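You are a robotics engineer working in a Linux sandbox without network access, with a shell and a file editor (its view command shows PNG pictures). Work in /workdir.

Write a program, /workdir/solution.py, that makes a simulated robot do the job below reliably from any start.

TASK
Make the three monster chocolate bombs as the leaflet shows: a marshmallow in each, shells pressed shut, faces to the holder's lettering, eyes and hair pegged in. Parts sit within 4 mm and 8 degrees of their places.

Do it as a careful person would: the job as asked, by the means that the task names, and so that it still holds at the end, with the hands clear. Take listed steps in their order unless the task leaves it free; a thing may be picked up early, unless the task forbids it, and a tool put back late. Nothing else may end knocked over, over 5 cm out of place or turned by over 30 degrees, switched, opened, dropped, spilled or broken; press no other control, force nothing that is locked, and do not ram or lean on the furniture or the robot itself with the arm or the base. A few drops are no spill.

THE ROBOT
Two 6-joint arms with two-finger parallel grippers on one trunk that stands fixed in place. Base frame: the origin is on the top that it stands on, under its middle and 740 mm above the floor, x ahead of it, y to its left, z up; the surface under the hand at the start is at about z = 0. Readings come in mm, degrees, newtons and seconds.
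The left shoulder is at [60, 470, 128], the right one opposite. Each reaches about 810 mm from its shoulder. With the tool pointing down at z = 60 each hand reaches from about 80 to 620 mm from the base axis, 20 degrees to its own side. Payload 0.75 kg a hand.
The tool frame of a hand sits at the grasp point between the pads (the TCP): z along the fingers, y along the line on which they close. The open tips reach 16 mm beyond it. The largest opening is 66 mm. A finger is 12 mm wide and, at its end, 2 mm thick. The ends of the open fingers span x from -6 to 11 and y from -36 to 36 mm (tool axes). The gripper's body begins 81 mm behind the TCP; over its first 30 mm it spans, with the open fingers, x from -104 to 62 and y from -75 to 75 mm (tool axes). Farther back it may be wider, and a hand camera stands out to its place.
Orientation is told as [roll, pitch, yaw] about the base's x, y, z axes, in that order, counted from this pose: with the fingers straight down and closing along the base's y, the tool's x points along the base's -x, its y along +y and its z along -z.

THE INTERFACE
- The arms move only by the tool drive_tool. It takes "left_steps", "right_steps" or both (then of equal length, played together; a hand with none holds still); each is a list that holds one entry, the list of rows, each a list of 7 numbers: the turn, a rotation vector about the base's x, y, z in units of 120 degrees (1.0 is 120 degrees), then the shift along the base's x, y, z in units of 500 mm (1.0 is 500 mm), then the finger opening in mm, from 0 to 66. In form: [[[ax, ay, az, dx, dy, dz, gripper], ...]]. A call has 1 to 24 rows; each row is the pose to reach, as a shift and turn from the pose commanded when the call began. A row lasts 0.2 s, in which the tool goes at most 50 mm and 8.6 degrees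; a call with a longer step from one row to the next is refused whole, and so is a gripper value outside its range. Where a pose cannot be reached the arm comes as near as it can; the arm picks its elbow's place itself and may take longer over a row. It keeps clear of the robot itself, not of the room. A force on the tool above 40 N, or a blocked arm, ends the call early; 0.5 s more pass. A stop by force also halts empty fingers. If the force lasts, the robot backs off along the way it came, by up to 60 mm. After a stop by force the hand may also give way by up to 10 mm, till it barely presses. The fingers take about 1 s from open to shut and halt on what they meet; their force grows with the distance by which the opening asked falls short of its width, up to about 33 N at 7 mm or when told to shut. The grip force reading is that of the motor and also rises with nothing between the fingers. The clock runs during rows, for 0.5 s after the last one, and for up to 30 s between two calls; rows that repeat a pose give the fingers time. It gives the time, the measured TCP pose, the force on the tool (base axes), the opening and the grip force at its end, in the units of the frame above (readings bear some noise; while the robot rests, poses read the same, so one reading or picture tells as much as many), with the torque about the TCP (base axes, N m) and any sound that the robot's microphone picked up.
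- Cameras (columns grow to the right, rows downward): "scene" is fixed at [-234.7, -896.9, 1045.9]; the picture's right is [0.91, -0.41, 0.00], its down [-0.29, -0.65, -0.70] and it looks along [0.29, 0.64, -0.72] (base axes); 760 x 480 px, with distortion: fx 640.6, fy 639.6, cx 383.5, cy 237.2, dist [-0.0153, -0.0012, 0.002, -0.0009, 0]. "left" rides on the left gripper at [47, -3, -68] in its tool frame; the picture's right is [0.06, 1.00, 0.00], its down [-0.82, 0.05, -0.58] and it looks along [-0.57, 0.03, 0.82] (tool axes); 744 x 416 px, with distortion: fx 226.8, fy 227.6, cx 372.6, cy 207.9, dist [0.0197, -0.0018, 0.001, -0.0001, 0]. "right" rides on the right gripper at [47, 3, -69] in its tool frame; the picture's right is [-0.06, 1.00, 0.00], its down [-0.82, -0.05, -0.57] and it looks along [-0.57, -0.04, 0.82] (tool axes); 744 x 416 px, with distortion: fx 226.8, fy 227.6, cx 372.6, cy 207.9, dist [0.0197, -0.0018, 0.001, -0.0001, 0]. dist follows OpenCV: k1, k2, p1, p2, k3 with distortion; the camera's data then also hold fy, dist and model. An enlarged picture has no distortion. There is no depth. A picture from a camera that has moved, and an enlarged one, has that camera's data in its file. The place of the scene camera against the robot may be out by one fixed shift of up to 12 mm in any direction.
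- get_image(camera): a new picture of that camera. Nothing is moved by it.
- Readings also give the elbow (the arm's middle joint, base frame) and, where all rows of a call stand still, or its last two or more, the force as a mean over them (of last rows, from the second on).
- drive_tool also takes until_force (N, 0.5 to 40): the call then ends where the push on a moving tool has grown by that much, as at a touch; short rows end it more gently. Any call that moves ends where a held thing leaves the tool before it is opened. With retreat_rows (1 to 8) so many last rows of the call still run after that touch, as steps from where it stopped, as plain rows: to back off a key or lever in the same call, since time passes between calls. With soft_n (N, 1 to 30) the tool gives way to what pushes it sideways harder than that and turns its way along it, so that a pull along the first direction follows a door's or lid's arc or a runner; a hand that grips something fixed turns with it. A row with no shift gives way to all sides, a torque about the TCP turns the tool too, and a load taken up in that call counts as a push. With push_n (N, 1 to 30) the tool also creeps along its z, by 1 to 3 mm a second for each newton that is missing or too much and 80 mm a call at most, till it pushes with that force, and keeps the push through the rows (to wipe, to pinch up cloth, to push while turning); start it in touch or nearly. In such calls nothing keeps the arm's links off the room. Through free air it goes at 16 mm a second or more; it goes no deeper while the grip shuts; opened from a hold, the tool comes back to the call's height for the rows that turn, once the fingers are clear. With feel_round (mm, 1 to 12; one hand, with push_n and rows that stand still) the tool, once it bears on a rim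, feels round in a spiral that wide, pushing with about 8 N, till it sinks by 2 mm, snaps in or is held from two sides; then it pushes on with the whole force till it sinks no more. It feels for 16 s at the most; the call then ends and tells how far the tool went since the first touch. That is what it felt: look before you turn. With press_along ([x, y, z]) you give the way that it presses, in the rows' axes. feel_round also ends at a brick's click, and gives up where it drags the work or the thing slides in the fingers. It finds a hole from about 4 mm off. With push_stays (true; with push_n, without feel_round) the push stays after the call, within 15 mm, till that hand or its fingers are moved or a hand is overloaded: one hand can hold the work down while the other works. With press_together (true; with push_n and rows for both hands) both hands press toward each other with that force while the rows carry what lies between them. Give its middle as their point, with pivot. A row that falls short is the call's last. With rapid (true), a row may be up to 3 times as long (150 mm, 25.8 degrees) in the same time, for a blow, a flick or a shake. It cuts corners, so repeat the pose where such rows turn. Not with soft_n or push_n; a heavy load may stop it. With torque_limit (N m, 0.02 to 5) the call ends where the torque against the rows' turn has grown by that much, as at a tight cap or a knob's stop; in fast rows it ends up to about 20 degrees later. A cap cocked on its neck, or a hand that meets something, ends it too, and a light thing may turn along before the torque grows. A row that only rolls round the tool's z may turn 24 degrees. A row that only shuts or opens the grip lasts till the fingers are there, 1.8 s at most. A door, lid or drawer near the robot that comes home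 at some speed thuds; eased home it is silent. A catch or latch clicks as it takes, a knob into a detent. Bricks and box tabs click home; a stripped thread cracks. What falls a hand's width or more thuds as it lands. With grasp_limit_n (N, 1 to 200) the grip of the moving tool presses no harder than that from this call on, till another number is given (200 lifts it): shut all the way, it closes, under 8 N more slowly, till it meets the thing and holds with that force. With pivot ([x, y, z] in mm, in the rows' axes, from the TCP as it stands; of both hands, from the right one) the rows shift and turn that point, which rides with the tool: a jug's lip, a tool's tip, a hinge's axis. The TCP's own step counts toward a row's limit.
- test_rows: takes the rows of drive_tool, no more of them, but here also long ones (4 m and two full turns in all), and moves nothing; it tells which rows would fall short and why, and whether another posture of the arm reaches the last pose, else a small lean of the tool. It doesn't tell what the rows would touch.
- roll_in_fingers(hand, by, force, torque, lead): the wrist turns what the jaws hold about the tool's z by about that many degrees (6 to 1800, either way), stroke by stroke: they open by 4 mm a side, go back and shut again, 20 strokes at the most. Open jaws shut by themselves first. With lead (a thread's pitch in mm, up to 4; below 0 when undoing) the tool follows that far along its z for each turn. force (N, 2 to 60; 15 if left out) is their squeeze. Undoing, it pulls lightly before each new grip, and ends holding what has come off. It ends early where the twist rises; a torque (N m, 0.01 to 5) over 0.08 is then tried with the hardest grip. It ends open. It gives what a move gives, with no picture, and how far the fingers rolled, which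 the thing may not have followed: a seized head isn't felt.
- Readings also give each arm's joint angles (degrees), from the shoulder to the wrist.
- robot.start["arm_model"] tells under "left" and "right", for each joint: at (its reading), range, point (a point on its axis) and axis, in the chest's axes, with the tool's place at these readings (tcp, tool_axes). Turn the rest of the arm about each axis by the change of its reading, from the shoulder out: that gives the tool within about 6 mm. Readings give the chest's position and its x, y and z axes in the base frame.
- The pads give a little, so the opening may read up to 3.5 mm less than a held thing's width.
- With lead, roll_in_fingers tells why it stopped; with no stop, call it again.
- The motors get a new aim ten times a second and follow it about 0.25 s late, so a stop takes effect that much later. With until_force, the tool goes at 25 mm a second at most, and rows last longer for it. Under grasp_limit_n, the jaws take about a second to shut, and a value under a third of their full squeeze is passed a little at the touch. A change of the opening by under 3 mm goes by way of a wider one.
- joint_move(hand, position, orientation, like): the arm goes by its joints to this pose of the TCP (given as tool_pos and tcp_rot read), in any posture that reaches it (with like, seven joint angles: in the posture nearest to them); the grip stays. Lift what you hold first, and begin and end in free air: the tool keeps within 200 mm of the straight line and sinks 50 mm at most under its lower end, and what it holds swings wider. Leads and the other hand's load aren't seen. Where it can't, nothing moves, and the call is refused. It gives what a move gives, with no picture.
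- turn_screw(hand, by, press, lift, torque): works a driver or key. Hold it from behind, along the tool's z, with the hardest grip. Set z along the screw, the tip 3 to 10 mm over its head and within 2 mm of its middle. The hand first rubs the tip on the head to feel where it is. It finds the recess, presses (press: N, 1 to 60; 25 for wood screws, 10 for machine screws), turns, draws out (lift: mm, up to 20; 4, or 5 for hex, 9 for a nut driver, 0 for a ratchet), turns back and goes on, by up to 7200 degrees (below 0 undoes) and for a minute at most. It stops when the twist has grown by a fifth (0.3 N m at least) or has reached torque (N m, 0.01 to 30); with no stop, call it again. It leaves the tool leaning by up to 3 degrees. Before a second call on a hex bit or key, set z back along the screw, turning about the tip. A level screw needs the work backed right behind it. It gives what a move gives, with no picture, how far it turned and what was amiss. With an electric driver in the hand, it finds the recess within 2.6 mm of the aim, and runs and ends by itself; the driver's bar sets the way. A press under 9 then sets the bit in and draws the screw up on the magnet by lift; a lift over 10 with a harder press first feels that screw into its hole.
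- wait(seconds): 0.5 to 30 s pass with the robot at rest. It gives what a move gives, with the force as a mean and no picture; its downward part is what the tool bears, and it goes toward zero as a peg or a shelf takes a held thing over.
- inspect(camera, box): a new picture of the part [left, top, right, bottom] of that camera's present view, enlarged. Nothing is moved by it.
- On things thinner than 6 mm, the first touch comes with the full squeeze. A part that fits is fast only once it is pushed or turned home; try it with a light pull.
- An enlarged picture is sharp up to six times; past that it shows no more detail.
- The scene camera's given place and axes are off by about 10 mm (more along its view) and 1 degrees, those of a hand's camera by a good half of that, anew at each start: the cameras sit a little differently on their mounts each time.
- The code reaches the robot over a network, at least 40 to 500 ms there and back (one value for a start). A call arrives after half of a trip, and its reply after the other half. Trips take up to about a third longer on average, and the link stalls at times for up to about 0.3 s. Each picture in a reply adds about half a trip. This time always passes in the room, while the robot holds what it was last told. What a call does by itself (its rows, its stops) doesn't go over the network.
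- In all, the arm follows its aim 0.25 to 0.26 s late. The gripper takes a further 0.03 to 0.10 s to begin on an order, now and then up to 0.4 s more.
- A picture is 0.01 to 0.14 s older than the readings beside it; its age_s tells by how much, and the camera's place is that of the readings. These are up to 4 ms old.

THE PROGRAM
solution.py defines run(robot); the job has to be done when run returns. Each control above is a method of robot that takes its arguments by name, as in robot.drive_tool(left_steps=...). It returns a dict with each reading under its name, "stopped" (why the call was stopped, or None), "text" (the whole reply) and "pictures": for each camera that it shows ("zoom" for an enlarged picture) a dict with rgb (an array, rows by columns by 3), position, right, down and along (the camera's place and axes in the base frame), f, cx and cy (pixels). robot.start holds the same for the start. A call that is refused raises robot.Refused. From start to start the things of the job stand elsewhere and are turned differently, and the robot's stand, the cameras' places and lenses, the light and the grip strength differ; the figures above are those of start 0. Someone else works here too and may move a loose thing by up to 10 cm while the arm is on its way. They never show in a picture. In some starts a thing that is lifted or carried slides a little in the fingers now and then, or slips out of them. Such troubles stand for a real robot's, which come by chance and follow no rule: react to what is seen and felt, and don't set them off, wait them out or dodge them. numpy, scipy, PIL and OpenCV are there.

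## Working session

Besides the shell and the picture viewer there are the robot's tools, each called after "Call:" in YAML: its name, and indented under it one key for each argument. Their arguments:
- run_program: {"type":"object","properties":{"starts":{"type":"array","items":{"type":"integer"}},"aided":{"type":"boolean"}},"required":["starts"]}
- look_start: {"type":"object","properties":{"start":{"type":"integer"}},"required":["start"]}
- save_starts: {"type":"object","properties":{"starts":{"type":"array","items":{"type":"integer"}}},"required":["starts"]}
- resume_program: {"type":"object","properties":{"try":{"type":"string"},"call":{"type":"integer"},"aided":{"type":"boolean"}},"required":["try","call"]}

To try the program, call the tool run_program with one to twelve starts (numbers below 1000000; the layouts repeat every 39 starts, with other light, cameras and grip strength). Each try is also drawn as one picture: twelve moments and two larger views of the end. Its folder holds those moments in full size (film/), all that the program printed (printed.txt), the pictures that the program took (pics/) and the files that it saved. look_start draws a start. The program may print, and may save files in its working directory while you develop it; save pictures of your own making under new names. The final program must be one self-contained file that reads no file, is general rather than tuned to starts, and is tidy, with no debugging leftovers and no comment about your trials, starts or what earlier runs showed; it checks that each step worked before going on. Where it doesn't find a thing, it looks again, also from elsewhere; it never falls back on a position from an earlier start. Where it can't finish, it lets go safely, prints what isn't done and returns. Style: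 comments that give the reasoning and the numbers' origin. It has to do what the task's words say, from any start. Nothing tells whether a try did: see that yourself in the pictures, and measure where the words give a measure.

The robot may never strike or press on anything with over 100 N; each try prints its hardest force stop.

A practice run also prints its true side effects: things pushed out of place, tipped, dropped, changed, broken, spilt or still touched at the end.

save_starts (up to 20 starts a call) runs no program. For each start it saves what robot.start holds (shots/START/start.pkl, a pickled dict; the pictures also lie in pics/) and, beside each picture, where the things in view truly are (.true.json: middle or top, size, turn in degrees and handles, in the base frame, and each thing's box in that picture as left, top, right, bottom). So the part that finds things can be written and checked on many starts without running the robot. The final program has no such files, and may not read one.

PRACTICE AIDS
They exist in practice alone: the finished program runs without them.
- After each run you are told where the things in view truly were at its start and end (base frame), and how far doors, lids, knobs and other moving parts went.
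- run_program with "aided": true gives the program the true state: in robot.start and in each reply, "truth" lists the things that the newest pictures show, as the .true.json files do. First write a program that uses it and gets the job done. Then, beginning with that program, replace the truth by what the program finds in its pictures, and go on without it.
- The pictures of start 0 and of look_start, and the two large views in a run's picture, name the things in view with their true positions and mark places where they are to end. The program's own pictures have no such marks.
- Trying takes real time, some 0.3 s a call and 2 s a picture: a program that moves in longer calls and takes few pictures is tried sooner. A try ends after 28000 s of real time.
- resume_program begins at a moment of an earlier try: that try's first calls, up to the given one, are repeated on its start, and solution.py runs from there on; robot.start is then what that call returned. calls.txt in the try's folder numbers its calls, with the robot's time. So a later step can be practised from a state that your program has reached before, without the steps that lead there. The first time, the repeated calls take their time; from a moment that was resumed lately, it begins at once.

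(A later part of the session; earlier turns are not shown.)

```bash
cd /workdir && cat src/e_calib.py src/f_world.py src/g_find.py
```

```text
# ---------------------------------------------------------------- calibration

def finger_edges(view, reach):
    """The outline of both fingers' ends, matched in an enlarged picture."""
    end, back = finger_section(0, view.gap), finger_section(34, view.gap)
    outline = np.array([back[2], end[2], end[0], end[1], back[1]])
    found = []
    for line in (outline, outline[::-1] * [1, -1, 1]):
        points, outward = along_line(view, view.tool, line, 1.6)
        found.append(Edges(view, view.tool, points, outward, np.ones(len(points)), DARK, reach, mask=view.filled))
    return found


def find_mount(arm, views):
    """Find the camera's true place on the hand from the fingers, seen at two openings."""
    def pull(mount, reaches):
        for reach in reaches:
            arm.mount = mount
            for view in views:
                view.locate()
            found = [edges for view in views for edges in finger_edges(view, reach)]

            def misfits(twist):
                camera = nudged(mount, twist)
                away = rotation_between(arm.told_mount, camera)
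                return np.concatenate([e.misfit(np.eye(4), camera) * e.weights for e in found] + [0.2 * away])
            result = least_squares(misfits, np.zeros(6), loss='cauchy', f_scale=0.15 * reach)
            mount = nudged(mount, result.x)
        weights = np.concatenate([edges.weights for edges in found])
        return mount, np.mean(weights * (abs(result.fun[:-3]) < 0.15))

    # The mount can be 15 mm off, beyond the reach of the edge search: try shifts for contrast first.
    shifts = grid(*[np.arange(-18, 18.1, 1.5)] * 3)
    contrast = np.zeros(len(shifts))
    for view in views:
        end, back = finger_section(0, view.gap), finger_section(20, view.gap)
        rim = np.array([back[2], (back[2] + end[2]) / 2, end[2], end[0], (end[1] + back[1]) / 2, back[1]])
        away = np.array([[-1, -1, 0], [-1, -1, 0], [0, -1, 0.3], [1, -0.5, 1], [1.5, 1, 0], [1.5, 1, 0]])
        for side in (1, -1):
            outer, inner = (view.values(LIGHT, apply(view.tool, (rim + k * away) * [1, side, 1] - shifts[:, None]))
                            for k in (1.2, -1.2))
            contrast += np.clip((outer - inner) * (inner > 0), -0.2, 0.5).sum(1)
    arm.mount, agreement = pull(shift(shifts[np.argmax(contrast)]) @ arm.mount, (3, 2, 1.2, 0.7, 0.5))
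    arm.finger_mount = arm.mount
    for view in views:
        view.locate()
    return agreement



def holder_score(view, T):
    """How much each of the poses T looks like a dark plate with three pale cases on the blue mat."""
    plate = np.r_[grid([-122, -42, 42, 122], [-25, 0, 25], [0]), grid([-120, -100, 100, 120], [-42, 42], [0])]
    floors = np.concatenate([ring(13, 0, 4, centre) for centre in CASES])
    around = np.r_[grid(np.arange(-120, 121, 40), [-60, 60], [-6]), grid([-140, 140], [-35, 0, 35], [-6])]
    light, blue, shares = [], [], []
    for points in (plate, floors, around):
        pixels = view.project(apply(T, points))
        shown = sample(view.clear, pixels, cv2.INTER_NEAREST)
        shares.append(shown.mean(1))
        for means, channel in ((light, LIGHT), (blue, BLUE)):
            means.append((sample(view.channel(channel), pixels) * shown).sum(1) / np.maximum(shown.sum(1), 1))
    share = np.min(shares, 0)
    return share * (share > 0.4) * (np.minimum(light[1] - light[0], 1) + 2 * (blue[2] - np.maximum(blue[0], blue[1])))


def flat_poses(T, shifts, turns):
    """T moved along the table and turned about the vertical, in all combinations."""
    steps = grid(shifts[0], shifts[1], [0], turns)
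    return shift(place(T) + steps[:, :3]) @ turn(Z, steps[:, 3] + heading(T[:3, 0]))


def match_holder(view, T):
    """The holder's edges in a view whose camera may still be some cm off; None if they are not there."""
    poses = flat_poses(T, [np.arange(-48, 49, 4)] * 2, np.arange(-12, 13, 3))
    scores = holder_score(view, poses)
    T, agreement = fit(HOLDER, poses[scores.argmax()], [view], (10, 6, 4, 2, 1.5), [20, 20, 10, 3, 3, 5])
    edges = HOLDER.edges(view, T, 1.5)[0]
    return edges if scores.max() > 0.4 and agreement > 0.7 and edges.weights.sum() > 25 else None


def adjust(arms, poses, matches, reach):
    """Fit the arms' errors and the places of the slabs in poses to matches, a list of (shape, Edges).

    An arm has six zero errors and six each for base and mount; a slab has x, y and yaw.
    The spreads say how large each may plausibly be.
    """
    shapes = list(poses)
    spread = np.concatenate([[2.5] * 6 + [1.5] * 3 + [0.4] * 3 + [0.25] * 3 + [0.15] * 3] * len(arms) + [[50, 50, 20]] * len(shapes))
    for _ in range(4):
        normal = np.diag(1 / spread**2)
        errors = [np.r_[arm.zero_error, twist_between(arm.told.base, arm.base), twist_between(arm.finger_mount, arm.mount)]
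                  for arm in arms]
        slope = normal @ np.r_[np.ravel(errors), np.zeros(3 * len(shapes))]
        for shape, edges in matches:
            view, T, arm = edges.view, poses[shape], edges.view.arm
            q = view.read + arm.zero_error
            tool = arm.forward(q)
            camera = tool @ arm.mount
            points, normals = apply(T, edges.points), edges.planes @ camera[:3, :3].T
            at_camera, at_base, at_slab = (leverage(points - place(F), normals) for F in (camera, arm.base, T))
            J = np.zeros((len(points), len(spread)))
            first, last = 18 * arms.index(arm), 18 * len(arms) + 3 * shapes.index(shape)
            J[:, first:first + 18] = -np.c_[at_camera @ arm.jacobian(q, place(camera)), at_base,
                                            at_camera @ np.kron(np.eye(2), tool[:3, :3])]
            J[:, last:last + 3] = at_slab[:, [0, 1, 5]]
            # Edges are found to half a pixel, so the far ones tell less.
            grain = 0.3 + norm(points - place(camera)) / 450
            misfit = edges.misfit(T, camera)
            pull = edges.weights / (1 + (misfit / (reach * grain)) ** 2) / grain**2
            normal, slope = normal + J.T @ (J * pull[:, None]), slope + J.T @ (pull * misfit)
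        steps = -np.linalg.solve(normal, slope)
        for arm, (zero, base, mount) in zip(arms, steps[:18 * len(arms)].reshape(-1, 3, 6)):
            arm.zero_error, arm.base, arm.mount = arm.zero_error + zero, nudged(arm.base, base), nudged(arm.mount, mount)
        for shape, (x, y, yaw) in zip(shapes, steps[18 * len(arms):].reshape(-1, 3)):
            poses[shape] = nudged(poses[shape], np.array([x, y, 0, 0, 0, yaw]))


def tighten(arms, poses, views, reaches):
    """Match all slabs in all views and adjust, with an ever shorter reach."""
    for reach in reaches:
        for view in views:
            view.locate()
        matches = [(shape, shape.edges(view, T, reach)[0]) for shape, T in poses.items() for view in views]
        adjust(arms, poses, [match for match in matches if match[1].weights.sum() > 4], reach / 3)
    for view in views:
        view.locate()


def search(shape, T, views, shifts, turns, width, pivot=(0, 0, 0)):
    """The best of the poses T, shifted along the table and turned about the vertical, and its score."""
    shifts = grid(*shifts, [0])
    poses = [nudged(T @ shift(pivot), np.r_[0, 0, 0, 0, 0, yaw]) @ shift(np.negative(pivot)) for yaw in turns]
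    sums = np.array([sum(contrast(shape, pose, view, shifts, width) for view in views) for pose in poses])
    scores = sums[:, 0] / np.maximum(sums[:, 1], 0.5 * sums[:, 1].max() + 1)
    i, k = np.unravel_index(scores.argmax(), scores.shape)
    return shift(shifts[k]) @ poses[i], scores.max()


def lettering_forward(T, views):
    """The holder's pose, turned round if need be so that its white lettering lies on the -y side."""
    strips = apply(T @ turn(Z, [0, 180]), grid(np.arange(-72, 73, 2), np.arange(-47, -36, 2), [0]))
    lead = 0
    for view in views:
        shown = view.sees(strips).all(0) * (angle(place(view.pose) - place(T), Z) < 35)
        lead += np.subtract(*view.values(LIGHT, strips))[shown].sum()
    return T if lead > 0 else T @ turn(Z, 180)


# ---------------------------------------------------------------- the room

class Part:
    """A part and where it is. hold is its pose in the tool frame while a hand carries it."""

    def __init__(self, kind, pose):
        self.kind, self.pose, self.hold = kind, pose, None
        self.shut = False

    @property
    def centre(self):
        return apply(self.pose, [self.kind.middle])[0]


def outside(excess):
    """Signed distance from a box, given by how far a point lies beyond each pair of its walls."""
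    return norm(np.maximum(excess, 0)) + np.minimum(excess.max(-1), 0)


def distance_to(solids, local):
    return np.min([outside(np.c_[abs(norm(local[:, :2] - (x, y)) - radius) - wide, abs(local[:, 2] - z) - high]) - rounding
                   for x, y, z, radius, wide, high, rounding in solids], 0)


# The robot's own feet and its middle pole, which leans back; and the paper cases on the holder.
ROBOT = [solid(r, 0, h, (60, y)) for y in (-470, 470) for r, h in ((112, 25), (80, 200))] + [solid(55, 0, 60), solid(35, 0, 400)]
PAPER_CASES = [solid(29.5, 0, 16, centre[:2], hollow=25) for centre in CASES]
# The part of the table that the arms can reach.
TABLE = np.array([[20, -540], [590, 540]])


class World:
    """Where the flat things (slabs) and the parts are known to be.

    spots are places yet to be examined; mishaps are tool poses at which something went wrong.
    """

    def __init__(self):
        self.slabs, self.parts, self.spots, self.mishaps = {}, [], [], []

    def floor(self, points):
        """Height of whatever flat top lies under these points."""
        height = np.zeros(np.shape(points)[:-1])
        for shape in (MAT, BOARD, HOLDER):
            T = self.slabs[shape]
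            height[(abs(apply(inverse(T), points)[..., :2]) < shape.size[:2] / 2).all(-1)] = T[2, 3]
        return height

    def clearance(self, points, skip=()):
        """Distance of each point from the nearest obstacle, up to 40 mm."""
        flat = points.reshape(-1, 3)
        gaps = np.minimum(flat[:, 2], 40)
        for shape, T in self.slabs.items():
            near = flat[:, 2] < apply(T, shape.points)[:, 2].max() + 40
            local = apply(inverse(T), flat[near]) + shape.size[2] / 2 * Z
            gaps[near] = np.minimum(gaps[near], outside(abs(local) - shape.size / 2))
        things = [([s], np.eye(4), s[:3], norm(s[4:6])) for s in ROBOT]
        things += [(PAPER_CASES, self.slabs[HOLDER], place(self.slabs[HOLDER]), 100)] * (HOLDER in self.slabs)
        things += [(part.kind.solids, part.pose, part.centre, part.kind.width / 2) for part in self.parts if part not in skip]
        for solids, T, centre, radius in things:
            near = np.flatnonzero(abs(flat[:, 1] - centre[1]) < radius + 40)
            near = near[norm(flat[near] - centre) < radius + 40]
            gaps[near] = np.minimum(gaps[near], distance_to(solids, apply(inverse(T), flat[near])))
        return gaps.reshape(points.shape[:-1])


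# ---------------------------------------------------------------- finding the parts

# A spot's point lies this high above whatever the part rests on.
SPOT_HEIGHT = 9.0
Spot = namedtuple('Spot', 'family point strength')


def oddities(view, world):
    """Where a picture differs from the bare surfaces: one map for each family, and where it tells."""
    surface = np.zeros(view.clear.shape, np.uint8)

    def paint(points, label):
        # Cut at the plane just before the camera, so that corners behind it do no harm.
        points = np.linspace(points[:, None], points[None], 12).reshape(-1, 3)
        points = points[view.local(points)[:, 2] > 25]
        if len(points) > 2:
            cv2.fillConvexPoly(surface, cv2.convexHull(np.int32(np.round(view.project(points)))), label)

    paint(grid(*TABLE.T + [-12, 12], [0]), 1)
    for label, shape in enumerate((MAT, BOARD, HOLDER), 2):
        paint(apply(world.slabs[shape], box(*shape.size[:2], -shape.size[2], 0)), label)
    paint(apply(world.slabs[LEAFLET], box(*LEAFLET.size[:2] + 8, -6, 0)), 0)
    for T, solids in ((np.eye(4), ROBOT), (world.slabs[HOLDER], PAPER_CASES)):
        for x, y, z, radius, wide, high, _ in solids:
            paint(apply(T, lathe((radius + wide + 3, z - high), (radius + wide + 3, z + high), count=12, centre=(x, y))), 0)
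    paint(apply(world.slabs[HOLDER], LETTERING), 0)
    for part in world.parts:
        paint(apply(part.pose, part.kind.bounds), 0)
    surface *= cv2.erode(view.clear, np.ones((3, 3)))
    change = np.stack([view.channel(tuple(weights)) for weights in np.eye(3)], -1)
    for label in range(5):
        if (surface == label).any():
            change[surface == label] -= np.median(change[surface == label], 0) if label else change[surface == 0]
    # Lamps and soft shadows vary slowly; a wide median takes them out and leaves small things.
    slow = (cv2.medianBlur(np.uint8(np.clip(change * 100 + 128, 0, 255)), 61) - 128.0) / 100
    # Against the blue mat even grey looks warm, by about 0.45.
    tints = {colour: np.clip((change @ TINTS[colour] - 0.45 * (colour == 'orange') * (surface == 2)) / 0.3 - 0.9, 0, 1)
             for colour in COLOURS}
    plain = 1 - np.max(list(tints.values()), 0)
    change = change - np.clip(slow, -0.35, 0.35)
    maps = dict(tints, white=np.clip(change @ WHITE / 0.14 - 0.6, 0, 1) * plain, dark=np.clip(change @ DARK / 0.3 - 1, 0, 1) * plain)
    return {family: np.float32(image) for family, image in maps.items()}, np.uint8(surface > 0)


def find_spots(views, world):
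    """Places that look like a part from most views that cover them. Known parts are left out."""
    step = 2
    xs, ys = (np.arange(low, high, step) for low, high in TABLE.T)
    points = grid(xs, ys, [0])
    points[:, 2] = world.floor(points) + SPOT_HEIGHT
    points = points.reshape(len(xs), len(ys), 3)
    sums, weight = {}, np.zeros(points.shape[:2])
    for view in views:
        maps, tells = oddities(view, world)
        pixels = view.project(points)
        # Steep, near views count most; beyond 60 degrees things hide one another.
        steep = np.maximum((view.pose[2, 3] - points[..., 2]) / norm(points - place(view.pose)) - 0.45, 0)
        share = steep * sample(tells, pixels, cv2.INTER_NEAREST)
        weight += share
        for family, image in maps.items():
            sums[family] = sums.get(family, 0) + share * sample(image, pixels)
    spots, free = [], np.ones(weight.shape, bool)
    for family in ('green', 'purple', 'orange', 'dark', 'white'):
        radius, least = (SHELL, 0.3) if family in COLOURS else (7, 0.35 if family == 'white' else 0.6)
        disc = np.float32(cv2.getStructuringElement(cv2.MORPH_ELLIPSE, (int(2 * radius / step) | 1,) * 2))
        strength = cv2.filter2D(sums[family] / (weight + 0.03) * free, -1, disc / disc.sum())
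        while strength.max() > least:
            point = points.reshape(-1, 3)[strength.argmax()]
            # A marshmallow is wider than the disc: take the middle of the strong patch.
            point = points[(norm(points - point) < 13) & (strength > 0.85 * strength.max())].mean(0)
            spots.append(Spot(family, point, strength.max()))
            strength[norm(points - point) < radius + 21] = 0
            free &= norm(points - point) > radius + 5
    return spots


def lying(kind, point, tilt, direction):
    """The pose of a part that rests on a top at this point, its axis tilted toward direction."""
    T = turn(Z, direction) @ turn(Y, tilt) @ shift(-kind.middle)
    lowest = apply(T, np.r_[kind.shape.points, [kind.foot * Z]])[:, 2].min()
    return shift(point - lowest * Z) @ T


def turn_face(T, views, most_tilt):
    """Turn a face about its dome's centre till its bores, mouth and scar fall on dark places."""
    tilts = grid(*[np.arange(-most_tilt, most_tilt + 1, 3)] * 2, [0])
    turns = (turn(tilts[norm(tilts) <= most_tilt])[:, None] @ turn(Z, np.arange(0, 360, 4))).reshape(-1, 4, 4)
    marks = np.r_[np.repeat(SOCKETS - 0.6 * Z, 2, 0), MOUTH[::4], SCAR[1::2]]
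    points, scores = apply(shift(place(T)) @ turns, marks), 0
    for view in views:
        scale = view.f / norm(place(T) - place(view.pose))
        fine, coarse = (cv2.GaussianBlur(view.channel(DARK), (0, 0), blur * scale) for blur in (0.7, 3))
        darkness = np.tanh((fine - coarse) / 0.2) * view.clear
        facing = angle(points - place(T), place(view.pose) - points) < 80
        scores = scores + (sample(darkness, view.project(points)) * facing).mean(1)
    return shift(place(T)) @ turns[np.argmax(scores)]


def identify(family, point, views, world, radius):
    """Try every kind of a family in every way that it can rest near a point.

    Returns (score, kind, pose) for the best fit of each kind and tilt, the best first.
    """
    shell = family in COLOURS
    steps = [np.arange(-radius, radius + 0.1, 2.5 if shell else 1.5)] * 2
    floors = list(np.unique(world.floor(point + np.r_[[[0, 0, 0]], ring(25 if shell else 10, 0, 8)])))
    # It may also sit in a bottom shell, or with its peg in a hole of the board.
    floors += [point[2] - SPOT_HEIGHT] * int(point[2] - SPOT_HEIGHT > floors[-1] + 4)
    floors += [floors[-1] - PEG_LENGTH] * int(not shell and floors[-1] == world.slabs[BOARD][2, 3])
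    found = []
    for kind in (kind for kind in KINDS if kind.family == family):
        for tilt in kind.rests:
            turns = [0] if tilt in (0, 180) else np.arange(0, 360, 30 if shell else 20)
            tries = [search(kind.shape, lying(kind, np.r_[point[:2], floor], tilt, 0), views, steps, turns, 2.2 if shell else 1.3,
                            kind.middle) for floor in floors]
            found.append((*max(tries, key=lambda result: result[1]), kind, tilt))
    best, results = max(result[1] for result in found), []
    for T, score, kind, tilt in found:
        if score < best - 0.3:
            continue
        # Only shells and lying parts are free to lean; the height is that of the top they rest on.
        lean = 12 if shell else 0.5 if tilt in (0, 180) else 8
        spread = np.array([4, 4, 4 if shell else 0.7, lean, lean, 15])
        if kind.faced:
            T, _ = fit(DOMES[family], T, views, (5, 3, 2, 1), spread, slack=0.4)
            T = turn_face(T, views, 45)
        T, agreement = fit(kind.shape, T, views, (4, 2, 1.5, 1, 0.7) if shell else (2, 1.5, 1, 0.7), spread, slack=0.4)
        results.append((agreement, kind, T))
    return sorted(results, key=lambda result: -result[0])


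def spread_in(T, shifts, turns):
    """A covariance, in base axes, from spreads along and about the axes of frame T."""
    axes = np.kron(np.eye(2), T[:3, :3])
    return axes @ np.diag(np.square([*shifts, *turns])) @ axes.T


def refit(kind, T, view, shifts, turns, axes=None):
    """Match a part near pose T in one close view. Returns its pose and how well it agrees.

    shifts and turns say how far off it may be, along and about the given axes or its own.
    """
    reach = np.arange(-4, 4.1) * min(max(shifts[:2]) / 2, 1)
    start, _ = search(kind.shape, T, [view], [reach] * 2, np.arange(-2, 3) * turns[2] if kind.faced else [0], 1.0)
    spread = spread_in(T if axes is None else axes, shifts, turns)
    return fit(kind.shape, start, [view], (2, 1.5, 1, 0.7), spread, prior=T)


def sound(kind, agreement):
    return agreement > kind.usual - 0.27


def follow(part, view):
    """Refit a part that should be resting where it was. False if it is gone or lies differently."""
    # A slim part that stands on end can only be upright.
    lean = 1 if abs(axis_of(part.pose)[2]) > 0.998 and part.kind.width < 30 else 5
    T, agreement = refit(part.kind, part.pose, view, [3, 3, 1.5], [lean, lean, 5 if part.kind.faced else 0.01])
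    if sound(part.kind, agreement):
        part.pose = T
    return sound(part.kind, agreement)


def check_hold(part, view):
    """Refit how a part sits between the fingers, where it can only slide and turn along the pads."""
    def match(slide, pitch):
        moved = shift(TIP + slide * Z) @ turn(Y, pitch) @ shift(-TIP) @ part.hold
        return refit(part.kind, view.tool @ moved, view, [2, 0.4, 2], [1.5, 4, 2], view.tool)

    T, agreement = match(0, 0)
    if agreement < part.kind.usual - 0.12:
        # A poor match may mean that it has slid; that is believed only if it matches clearly better.
        slid, better = max((match(*change) for change in grid([0, 4], np.arange(-20, 21, 10))), key=lambda result: result[1])
        T, agreement = (slid, better) if better > agreement + 0.1 else (T, agreement)
    if sound(part.kind, agreement):
        part.hold = inverse(view.tool) @ T
    return sound(part.kind, agreement)


def covered(seat, view):
    """Whether a peg's head hides its socket: there the picture lacks the colour of the dome."""
    face = seat.base.part
    tint = TINTS[face.kind.family]
    skin = apply(face.pose, lathe((21, 17.5), (25, 11.5), count=24))
    skin = skin[view.sees(skin) & (angle(skin - place(face.pose), place(view.pose) - skin) < 70)]
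    if len(skin) < 5:
        return False
    head = view.values(tint, apply(seat.pose, lathe((3.5, PEG_LENGTH + 2), (4.5, PEG_LENGTH + 2), count=16)))
    return np.median(head) < 0.55 * np.median(view.values(tint, skin))
```

```bash
cd /workdir && cat src/h_plan.py src/i_scout.py
```

```text
# ---------------------------------------------------------------- planning

# The hand as points in the tool frame, from the given sizes and from pictures of it.
HAND_BODY = np.concatenate([
    grid([-33, 33], np.linspace(-75, 75, 13), [-75]), grid([-33, 33], [-75, 75], [-103]),
    grid([41, 62], np.linspace(-24, 24, 5), [-76]), grid([62], [-24, 0, 24], [-88, -100]),
    grid([-55, -68, -80, -92], np.linspace(-24, 24, 5), [-97]), grid([-104], np.linspace(-24, 24, 5), [-108, -128, -148]),
    lathe((45, -150), (45, -200), (45, -240), count=8)])
# The fingertips reach this far past the axis of a part; the hand waits this far above its work.
OVERSHOOT, HOVER = 3.0, 32.0
# No loose part stands taller than this, wherever someone may have put it.
CRUISE = 62.0
LEANS = np.arange(-180, 180, 7.5)


def finger_points(gap):
    sections = np.array([finger_section(back, gap) for back in (0, 2.5, 5, 8, 12, 17, 23, 30, 39, 50, 62)])
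    finger = np.concatenate([sections, (sections[:, :2] + sections[:, 2:]) / 2], 1).reshape(-1, 3)
    return np.r_[finger, finger * [1, -1, 1]]


def grasps(kind, spins):
    """Tool poses in a part's frame that close across its axis, by spin about it and lean to it."""
    spin, lean = grid(spins, LEANS).T
    height = np.interp(abs(lean), [0, 45, 90, 135, 180], kind.grip)
    return shift(height[:, None] * Z) @ downward(spin, lean) @ shift(OVERSHOOT * Z - TIP)


def strain(arm, q):
    """A cost that grows as a posture nears the joints' limits."""
    leeway = arm.leeway(q)
    return np.where(leeway > 0, (np.maximum(20 - leeway, 0) / 12) ** 2, np.inf)


def working_costs(world, arm, tools, opening, part):
    """How awkward it is to come straight down to each tool pose; infinite where it cannot be done."""
    lean = angle(axis_of(tools), -Z)
    costs = np.where((lean < 56) & (abs(tools[:, 2, 1]) < 0.21), (lean / 40) ** 2, np.inf)
    able = np.isfinite(costs)
    costs[able] += np.maximum(*(strain(arm, arm.solve(shift(up * Z) @ tools[able])) for up in (0, HOVER)))
    for T in world.mishaps:
        costs += 2 * (norm(place(tools) - place(T)) < 12) * (angle(tools[:, :3, 0], T[:3, 0]) < 25)
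    for points, rises, least, ample in ((HAND_BODY, [0], 4, 16), (finger_points(opening), [0, 7], 0.3, 3.5)):
        able = np.isfinite(costs)
        room = np.min([world.clearance(apply(tools[able], points) + up * Z, [part]).min(1) for up in rises], 0)
        costs[able] += np.where(room > least, 4 * (np.maximum(ample - room, 0) / (ample - least)) ** 2, np.inf)
    return costs


class Seat:
    """A place for a part of one kind, fixed to a slab or to the part in another seat.

    The part first meets its base entry mm above the seat, and is pushed home with this force.
    """

    def __init__(self, world, kind, base, offset, entry=0.0, force=0.0):
        self.world, self.kind, self.base, self.offset = world, kind, base, offset
        self.entry, self.force, self.part = entry, force, None

    @property
    def pose(self):
        return (self.base.part.pose if isinstance(self.base, Seat) else self.world.slabs[self.base]) @ self.offset

    def holds(self, part):
        """Whether a part sits here as it should, with a margin on the task's 4 mm and 8 degrees."""
        off = place(part.pose) - place(self.pose)
        # A marshmallow is the same either way up; shells are centred by what they sit in.
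        if part.kind is MARSHMALLOWS:
            return norm((part.centre - place(self.pose))[:2]) < 2.5 and abs(axis_of(part.pose)[2]) > 0.996
        return norm(off[:2]) < 4 and abs(off[2]) < 4.5 and angle(axis_of(part.pose), Z) < 6

    def take(self, part):
        """Count a part as seated. A round one takes the seat's axes, for what is built on it."""
        if not part.kind.faced:
            part.pose = shift((part.centre - place(self.pose)) * [1, 1, 0]) @ self.pose
        self.part = part


def level_spins(pose, step=15):
    """Spins about a part's axis, beginning with one at which the fingers close on the level."""
    return np.arange(0, 360, step) + heading(pose[2, :3])


def opening_for(kind, letting_go=False):
    return min(kind.width + (5.5 if letting_go else 10), OPEN)


def resting_places(world, arms, part):
    """Seats where a part can be put down to be taken in another way or by the other hand."""
    kind, mat = part.kind, world.slabs[MAT]
    points = apply(mat, grid(np.arange(-125, 126, 25), np.arange(-350, 351, 25), [0]))
    room = world.clearance(points[:, None] + ring(kind.width / 2 + 14, 14, 12), [part]).min(1)
    points = points[(room > 12) & (world.floor(points) == MAT_TOP) & (world.clearance(points + 14 * Z, [part]) > 12)]
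    reaches = np.array([norm((points - place(arm.base))[:, :2]) for arm in arms])
    # Wanted: a place well within each arm's reach, and places that both can reach; all with room around.
    chosen, roomy = [], world.clearance(points[:, None] + ring(75, 30, 12), [part]).mean(1)
    for wish in (abs(reaches[0] - 380), abs(reaches[1] - 380), abs(reaches[1] - 450), reaches.max(0), reaches.max(0)):
        apart = np.min([norm(points - other) for other in chosen] + [np.full(len(points), 99)], 0)
        chosen.append(points[np.argmin(wish - 9 * roomy + 0.1 * norm(points - part.centre) + 999 * (apart < 60))])
    turns = np.arange(0, 360, 45) if kind.pegged or kind.faced else [0]
    seats = [Seat(world, kind, MAT, inverse(mat) @ lying(kind, point, 90 * kind.pegged, yaw)) for point in chosen for yaw in turns]
    if kind.pegged:
        holes = BOARD_HOLES[world.clearance(apply(world.slabs[BOARD], BOARD_HOLES + 14 * Z), [part]) > 12]
        seats += [Seat(world, kind, BOARD, shift(hole - PEG_LENGTH * Z), PEG_LENGTH, TOUCH) for hole in holes[::2]]
    return seats


Leg = namedtuple('Leg', 'cost part arm grasp seat')


def first_leg(world, arms, part, goal, detours):
    """The first pick and place on the cheapest way to the goal, by way of resting places if allowed.

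    A grasp stays the same from pick to place. A round part may turn about its axis meanwhile,
    so only its lean must suit both ends; a face must also keep its spin.
    """
    kind = part.kind

    def table(pose, letting_go):
        tools = pose @ grasps(kind, level_spins(part.pose if kind.faced else pose))
        costs = np.array([working_costs(world, arm, tools, opening_for(kind, letting_go), part) for arm in arms])
        # A flat line of sight confuses a seat's height with its place.
        sight = angle(apply(tools, [place(arms[0].mount)])[:, 0] - place(tools), Z)
        costs += letting_go * (np.maximum(sight - 38, 0) / 22) ** 2
        return costs.reshape(len(arms), -1, len(LEANS))

    def shared(costs):
        return costs if kind.faced else costs.min(1, keepdims=True)

    seats = [goal] + (resting_places(world, arms, part) if detours else [])
    ends = np.array([shared(table(seat.pose, seat is goal)) for seat in seats])
    flat = ends.reshape(len(seats), -1)
    # Every further pick and place costs as much as one rather awkward grasp.
    between = np.array([(flat + row).min(1) for row in flat]) + 4
    onward = np.r_[0, np.full(len(seats) - 1, np.inf)]
    for _ in range(3):
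        onward = np.minimum(onward, (between + onward).min(1))
    totals = table(part.pose, False) + ends + onward[:, None, None, None]
    seat, arm, spin, lean = np.unravel_index(totals.argmin(), totals.shape)
    return Leg(totals.min(), part, arms[arm], grasps(kind, level_spins(part.pose))[spin * len(LEANS) + lean], seats[seat])


def raised(arm, q, height):
    """The posture with the hand so much higher; beyond its reach the shoulder alone lifts it."""
    higher = arm.solve(shift(height * Z) @ arm.forward(q))
    return higher if arm.leeway(higher) > 0 else q - np.eye(6)[1] * height / 9


def home(arm):
    """Folded up on its own side, out of the other arm's way."""
    return arm.solve(shift(place(arm.base) + [230, 0, 92]) @ downward(0))


def way_to(world, arm, goal, gap, load, part):
    """Postures that take the hand, and the load (points in the tool frame), to goal as low as is safe."""
    points = np.r_[HAND_BODY, finger_points(gap), load]
    ends = np.array([arm.joints, goal])
    tools = arm.forward(ends)
    lows = apply(tools, points)[..., 2].min(1)
    far = norm(np.diff(place(tools), axis=0))[0] > 70 or norm(rotation_between(*tools)) > 30
    needed = min(10, 0.7 * world.clearance(apply(tools, points), [part]).min())
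    for via in ([], [home(arm)]):
        for height in [0] * (not far) + [CRUISE + up for up in (0, 20, 40, 70, 100)]:
            first, last = (raised(arm, q, max(height - low, 0)) for q, low in zip(ends, lows))
            way = [ends[0], first, *via, last, goal]
            swept = apply(arm.forward(np.concatenate([np.linspace(a, b, 6 + int(abs(a - b).max() / 1.5))
                                                      for a, b in zip(way, way[1:])])), points)
            if world.clearance(swept, [part]).min() > needed and swept[..., 2].min() > min(*lows, CRUISE) - 8:
                return way[1:]
    raise Trouble(f'there is no free way for the {arm.hand} hand')


def vantage(world, arms, point, slant, earlier=(), distance=200):
    """An arm and posture whose camera sees a point between its open fingers, slant degrees off the vertical.

    Good ones are close by, have a free line of sight and differ from the earlier views.
    """
    yaw, pitch, extra = grid(np.arange(0, 360, 15), [0, -12, -24, 12], [0, -10, -22]).T
    bearing = slant + extra + pitch
    sight = axis_of(downward(yaw, -(slant + extra)))
    cameras = point - distance * sight
    costs = np.where((bearing > 5) & (bearing < 55), abs(pitch) / 40 - extra / 6, np.inf)
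    line = point - sight[:, None] * np.arange(14, 120, 6)[:, None]
    costs += np.maximum(8 - world.clearance(line).min(1), 0) / 2
    for other in [spot.point for spot in world.spots] + [thing.centre for thing in world.parts]:
        if 9 < norm(other - point) < 70:
            costs += np.maximum(20 - norm(np.cross(other - point, sight)), 0) / 4
    for view in earlier:
        costs += np.maximum(70 - abs(wrap(yaw - heading(point - place(view.pose)))), 0) / 10
    options = []
    for arm in arms:
        tools = shift(cameras) @ downward(yaw, pitch) @ shift(-place(arm.mount))
        q = arm.solve(tools)
        total = costs + strain(arm, q) + np.nan_to_num(abs(q - arm.joints) @ [3, 1, 1, 1, 1, 0.7]) / 150
        able = np.flatnonzero(np.isfinite(total))
        hand = apply(tools[able], np.r_[HAND_BODY, finger_points(OPEN)])
        safe = (world.clearance(hand).min(1) > 18) & (hand[..., 2].min(1) > CRUISE)
        options += [(total[k], arm, q[k]) for k in able[safe]]
    if not options:
        raise Trouble(f'there is no place from which to look at {point.round()}')
    return min(options, key=lambda option: option[0])[1:]


# ---------------------------------------------------------------- looking round

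# Survey poses of each arm: bearing from straight ahead toward the middle, reach, height, pitch, spin.
# Together they show all the table that the arms can reach, from well above everything on it.
SURVEY = [(70, 490, 200, 0, 0), (80, 350, 215, 5, 0), (75, 210, 215, 10, 0), (15, 210, 215, 10, 0),
          (40, 320, 215, 0, 0), (5, 370, 215, 0, 0), (38, 450, 200, -8, 0), (50, 380, 180, -30, -30)]
# Views of the holder from unlike postures tell the joints' errors apart: spin, pitch.
HOLDER_VIEWS = [(0, 0), (-85, -5), (85, 5), (0, -30), (40, 20), (-150, 20)]
WANTED = {kind: {EYES: 6, TUFTS: 3, MARSHMALLOWS: 3}.get(kind, 1) for kind in KINDS}


class Scout:
    """Moves the hands about and keeps the knowledge of the room up to date."""

    def __init__(self, robot):
        self.robot, self.world = robot, World()
        self.arms = [Arm(robot, 'left'), Arm(robot, 'right')]
        self.held, self.rounds = None, 0

    def other(self, arm):
        return self.arms[1 - self.arms.index(arm)]

    def parked(self, arm):
        return abs(arm.joints - home(arm)).max() < 8

    def park(self, arm):
        if self.parked(arm):
            return
        if LEAFLET in self.world.slabs:
            arm.drive(way_to(self.world, arm, home(arm), arm.gap, np.zeros((0, 3)), None))
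        else:
            arm.drive([home(arm)])

    def travel(self, arm, goal, opening=None, part=None):
        """Take a hand to a posture, the other one being out of the way. part is no obstacle."""
        self.park(self.other(arm))
        load = apply(self.held.hold, self.held.kind.bounds) if self.held else np.zeros((0, 3))
        way = way_to(self.world, arm, goal, max(arm.gap, opening or 0), load, part)
        arm.drive(way, opening, 0.7 if self.held else 1.0)

    def rise(self, arm, height=HOVER):
        """Go straight up, slowly at first, while the fingers are still beside something."""
        start = arm.joints
        arm.drive([raised(arm, start, height * share) for share in (0.3, 0.6, 1)], pace=0.3)

    def look(self, arm, points=None):
        """A new view from this hand; with points, enlarged to just hold them."""
        if points is None:
            return View(self.robot.get_image(camera=arm.hand)['pictures'][arm.hand], arm)
        lens = arm.lens
        size = np.array(lens['rgb'].shape[1::-1])
        local = apply(inverse(arm.pose @ arm.mount), points)
        pixels = local[:, :2] / np.maximum(local[:, 2:], 10) * lens['f'] + [lens['cx'], lens['cy']]
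        half = size / 2 * np.clip((np.ptp(pixels, axis=0) / size).max(), 1 / 6, 1)
        middle = np.clip((pixels.min(0) + pixels.max(0)) / 2, half, size - half)
        frame = [int(round(edge)) for edge in (*(middle - half), *(middle + half))]
        return View(self.robot.inspect(camera=arm.hand, box=frame)['pictures']['zoom'], arm)

    def look_from(self, point, slant, earlier, points=None, distance=200):
        """Take a free hand to where it sees a point well, and look."""
        arm, posture = vantage(self.world, self.arms, point, slant, earlier, distance)
        self.travel(arm, posture, OPEN)
        return self.look(arm, points)

    def look_at_fingers(self, arm):
        views = []
        for opening in (16, OPEN):
            arm.grip(opening)
            views.append(self.look(arm, apply(arm.pose, grid([-22, 30], [-62, 62], [12]))))
        return views

    def scan(self, arm):
        """Wide views of this arm's side of the table, from somewhat other places in each round."""
        self.park(self.other(arm))
        for bearing, reach, height, pitch, spin in np.array(SURVEY) - [9 * (self.rounds % 3), 0, 0, 0, 0]:
            above = place(arm.base) * [1, 1, 0] + reach * turn(Z, arm.side * bearing)[:3, 0] + height * Z
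            goal = arm.solve(shift(above) @ downward(arm.side * (bearing + spin), pitch))
            if LEAFLET in self.world.slabs:
                self.travel(arm, goal, OPEN)
            else:
                arm.drive([goal], OPEN)
            yield self.look(arm)

    def circle_holder(self, arm, centre):
        self.park(self.other(arm))
        outward, views = unit((centre - place(arm.base)) * [1, 1, 0]), []
        for spin, pitch in HOLDER_VIEWS:
            turned = downward(heading(outward) + arm.side * spin, pitch)
            camera = turned @ arm.mount
            # 210 mm off, with the holder in the upper part of the picture, clear of the fingers.
            above = centre - 210 * unit(axis_of(camera) - 0.35 * camera[:3, 1]) - place(camera)
            postures = arm.solve(shift(above - np.arange(30, 200, 20)[:, None] * outward) @ turned)
            for q in postures[arm.leeway(postures) > 0][:1]:
                arm.drive([raised(arm, arm.joints, 30), raised(arm, q, 30), q])
                views.append(self.look(arm))
        return views

    def calibrate(self):
        """Find the cameras' mounts, the arms' errors and the slabs. Returns the wide views taken."""
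        views, slabs = [], self.world.slabs
        for arm in self.arms:
            fingers, agreement = [], 0
            for view in self.scan(arm):
                views.append(view)
                # What lies behind the dark fingers may mislead, so they must match before two grounds.
                if agreement < 0.7:
                    fingers = fingers[-2:] + self.look_at_fingers(arm)
                    agreement = find_mount(arm, fingers) * (len(fingers) > 2)
        for view in views:
            view.locate()
        poses = flat_poses(shift([300, 0, MAT_TOP + HOLDER.size[2]]), [np.arange(-150, 151, 12), np.arange(-264, 265, 12)],
                           np.arange(0, 180, 7.5))
        guess = poses[np.argmax(sum(np.maximum(holder_score(view, poses), 0) ** 2 for view in views))]
        # The cases repeat, so that guess can be one case off; the plate's outline tells.
        holder = max(guess @ shift(CASES[[1, 0, 2]]), key=lambda T: sum(bool(match_holder(view, T)) for view in views))
        for arm in self.arms[::-1]:
            views += self.circle_holder(arm, place(holder))
        matches = [(HOLDER, edges) for edges in (match_holder(view, holder) for view in views) if edges]
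        if any(sum(edges.view.arm is arm for _, edges in matches) < 3 for arm in self.arms):
            raise Trouble('the holder is not to be found')
        slabs[HOLDER] = holder
        for reach in (20, 6, 2):
            adjust(self.arms, slabs, matches, reach)
        tighten(self.arms, slabs, views, (3, 2))
        few, fine = views[::2], [np.arange(-10, 11, 2.5)] * 2
        mat, _ = search(MAT, shift([300, 0, MAT_TOP]), few, [np.arange(-90, 91, 10)] * 2, np.arange(-12, 13, 2), 8)
        slabs[MAT], _ = search(MAT, mat, few, fine, np.arange(-2, 2.1, 0.5), 2.5)
        board, _ = search(BOARD, slabs[MAT] @ shift(BOARD.size[2] * Z), few,
                          [np.arange(-120, 121, 10), np.arange(-340, 341, 10)], np.arange(-90, 90, 10), 8)
        slabs[BOARD], _ = search(BOARD, board, few, fine, grid([0, 90], np.arange(-9, 10, 3)).sum(1), 2.5)
        tighten(self.arms, slabs, views, (6, 4, 2.5, 1.5))
        slabs[LEAFLET], _ = search(LEAFLET, slabs[MAT] @ shift([MAT.size[0] / 2, 0, -6]) @ LEAFLET_LEAN, few,
                                   [np.arange(0, 81, 4), np.arange(-100, 101, 4)], [-3, 0, 3], 4)
        slabs[HOLDER] = lettering_forward(slabs[HOLDER], views)
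        return views

    def examine(self, spot):
        """Look closely at a spot, and note the part that is there, if any."""
        shell, views = spot.family in COLOURS, []
        frame = spot.point + grid(*[np.array([-1, 1]) * (32 if shell else 17)] * 3)
        for _ in range(3):
            # Only a slanting view shows which way up a tuft is; a face shows best from above.
            views.append(self.look_from(spot.point, 25 if shell else 54, views, frame))
            results = identify(spot.family, spot.point, views, self.world, 15 if shell else 10.5)
            score, kind, pose = results[0]
            rivals = [other for other, sort, T in results if sort is not kind or angle(axis_of(T), axis_of(pose)) > 20]
            good = score > kind.usual - 0.2
            if good and score > max(rivals + [0]) + 0.15 / len(views) and (score > kind.usual - 0.08 or len(views) > 1):
                break
            if score < kind.usual - 0.35 and len(views) > 1:
                break
        part = Part(kind, pose)
        known = any(other.kind.family == kind.family and other.kind.faced == kind.faced
                    and norm(part.centre - other.centre) < 0.3 * (kind.width + other.kind.width) for other in self.world.parts)
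        if good and not known:
            self.world.parts.append(part)

    def lacking(self, family):
        return sum(max(WANTED[kind] - sum(part.kind is kind for part in self.world.parts), 0)
                   for kind in KINDS if kind.family == family)

    def take_stock(self, views, near=None):
        """Examine the spots that these wide views show, till no part is lacking or no spot is left."""
        world, tried = self.world, []
        while len(tried) < (30 if near is None else 4):
            spots = [spot for spot in find_spots(views, world)
                     if all(spot.family != old.family or norm(spot.point - old.point) > 7 for old in tried)
                     and (near is None or norm((spot.point - near)[:2]) < 150)]
            world.spots = [spot for k, spot in enumerate(spots)
                           if sum(other.family == spot.family for other in spots[:k]) < self.lacking(spot.family)]
            if not world.spots:
                return
            while world.spots:
                hands = np.array([place(arm.pose) for arm in self.arms if not self.parked(arm)] or [np.zeros(3)])
                world.spots.sort(key=lambda spot: -norm(hands - spot.point).min())
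                tried.append(world.spots.pop())
                with suppress(Trouble):
                    self.examine(tried[-1])

    def views_round(self, point):
        """Wide views of a point's surroundings from three sides."""
        views = []
        for _ in range(3):
            views.append(self.look_from(point, 20, views, distance=270))
        return views

    def search_all(self):
        self.rounds += 1
        self.take_stock([view for arm in self.arms for view in self.scan(arm)])

    def find_slab(self, shape):
        """Look for a slab that someone may have moved. Returns how it has moved."""
        old = self.world.slabs[shape]
        views = self.views_round(place(old))
        T, _ = search(shape, old, views, [np.arange(-112, 113, 8)] * 2, np.arange(-40, 41, 5), 6)
        T, _ = search(shape, T, views, [np.arange(-8, 9, 2)] * 2, np.arange(-4, 5), 2.5)
        T, agreement = fit(shape, T, views, (4, 2.5, 1.5), np.array([9, 9, 0.01, 0.001, 0.001, 4]), slack=1)
        if agreement < 0.4:
            return np.eye(4)
        self.world.slabs[shape] = shift([*T[:2, 3], old[2, 3]]) @ turn(Z, heading(T[:3, 0]))
        return self.world.slabs[shape] @ inverse(old)
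```

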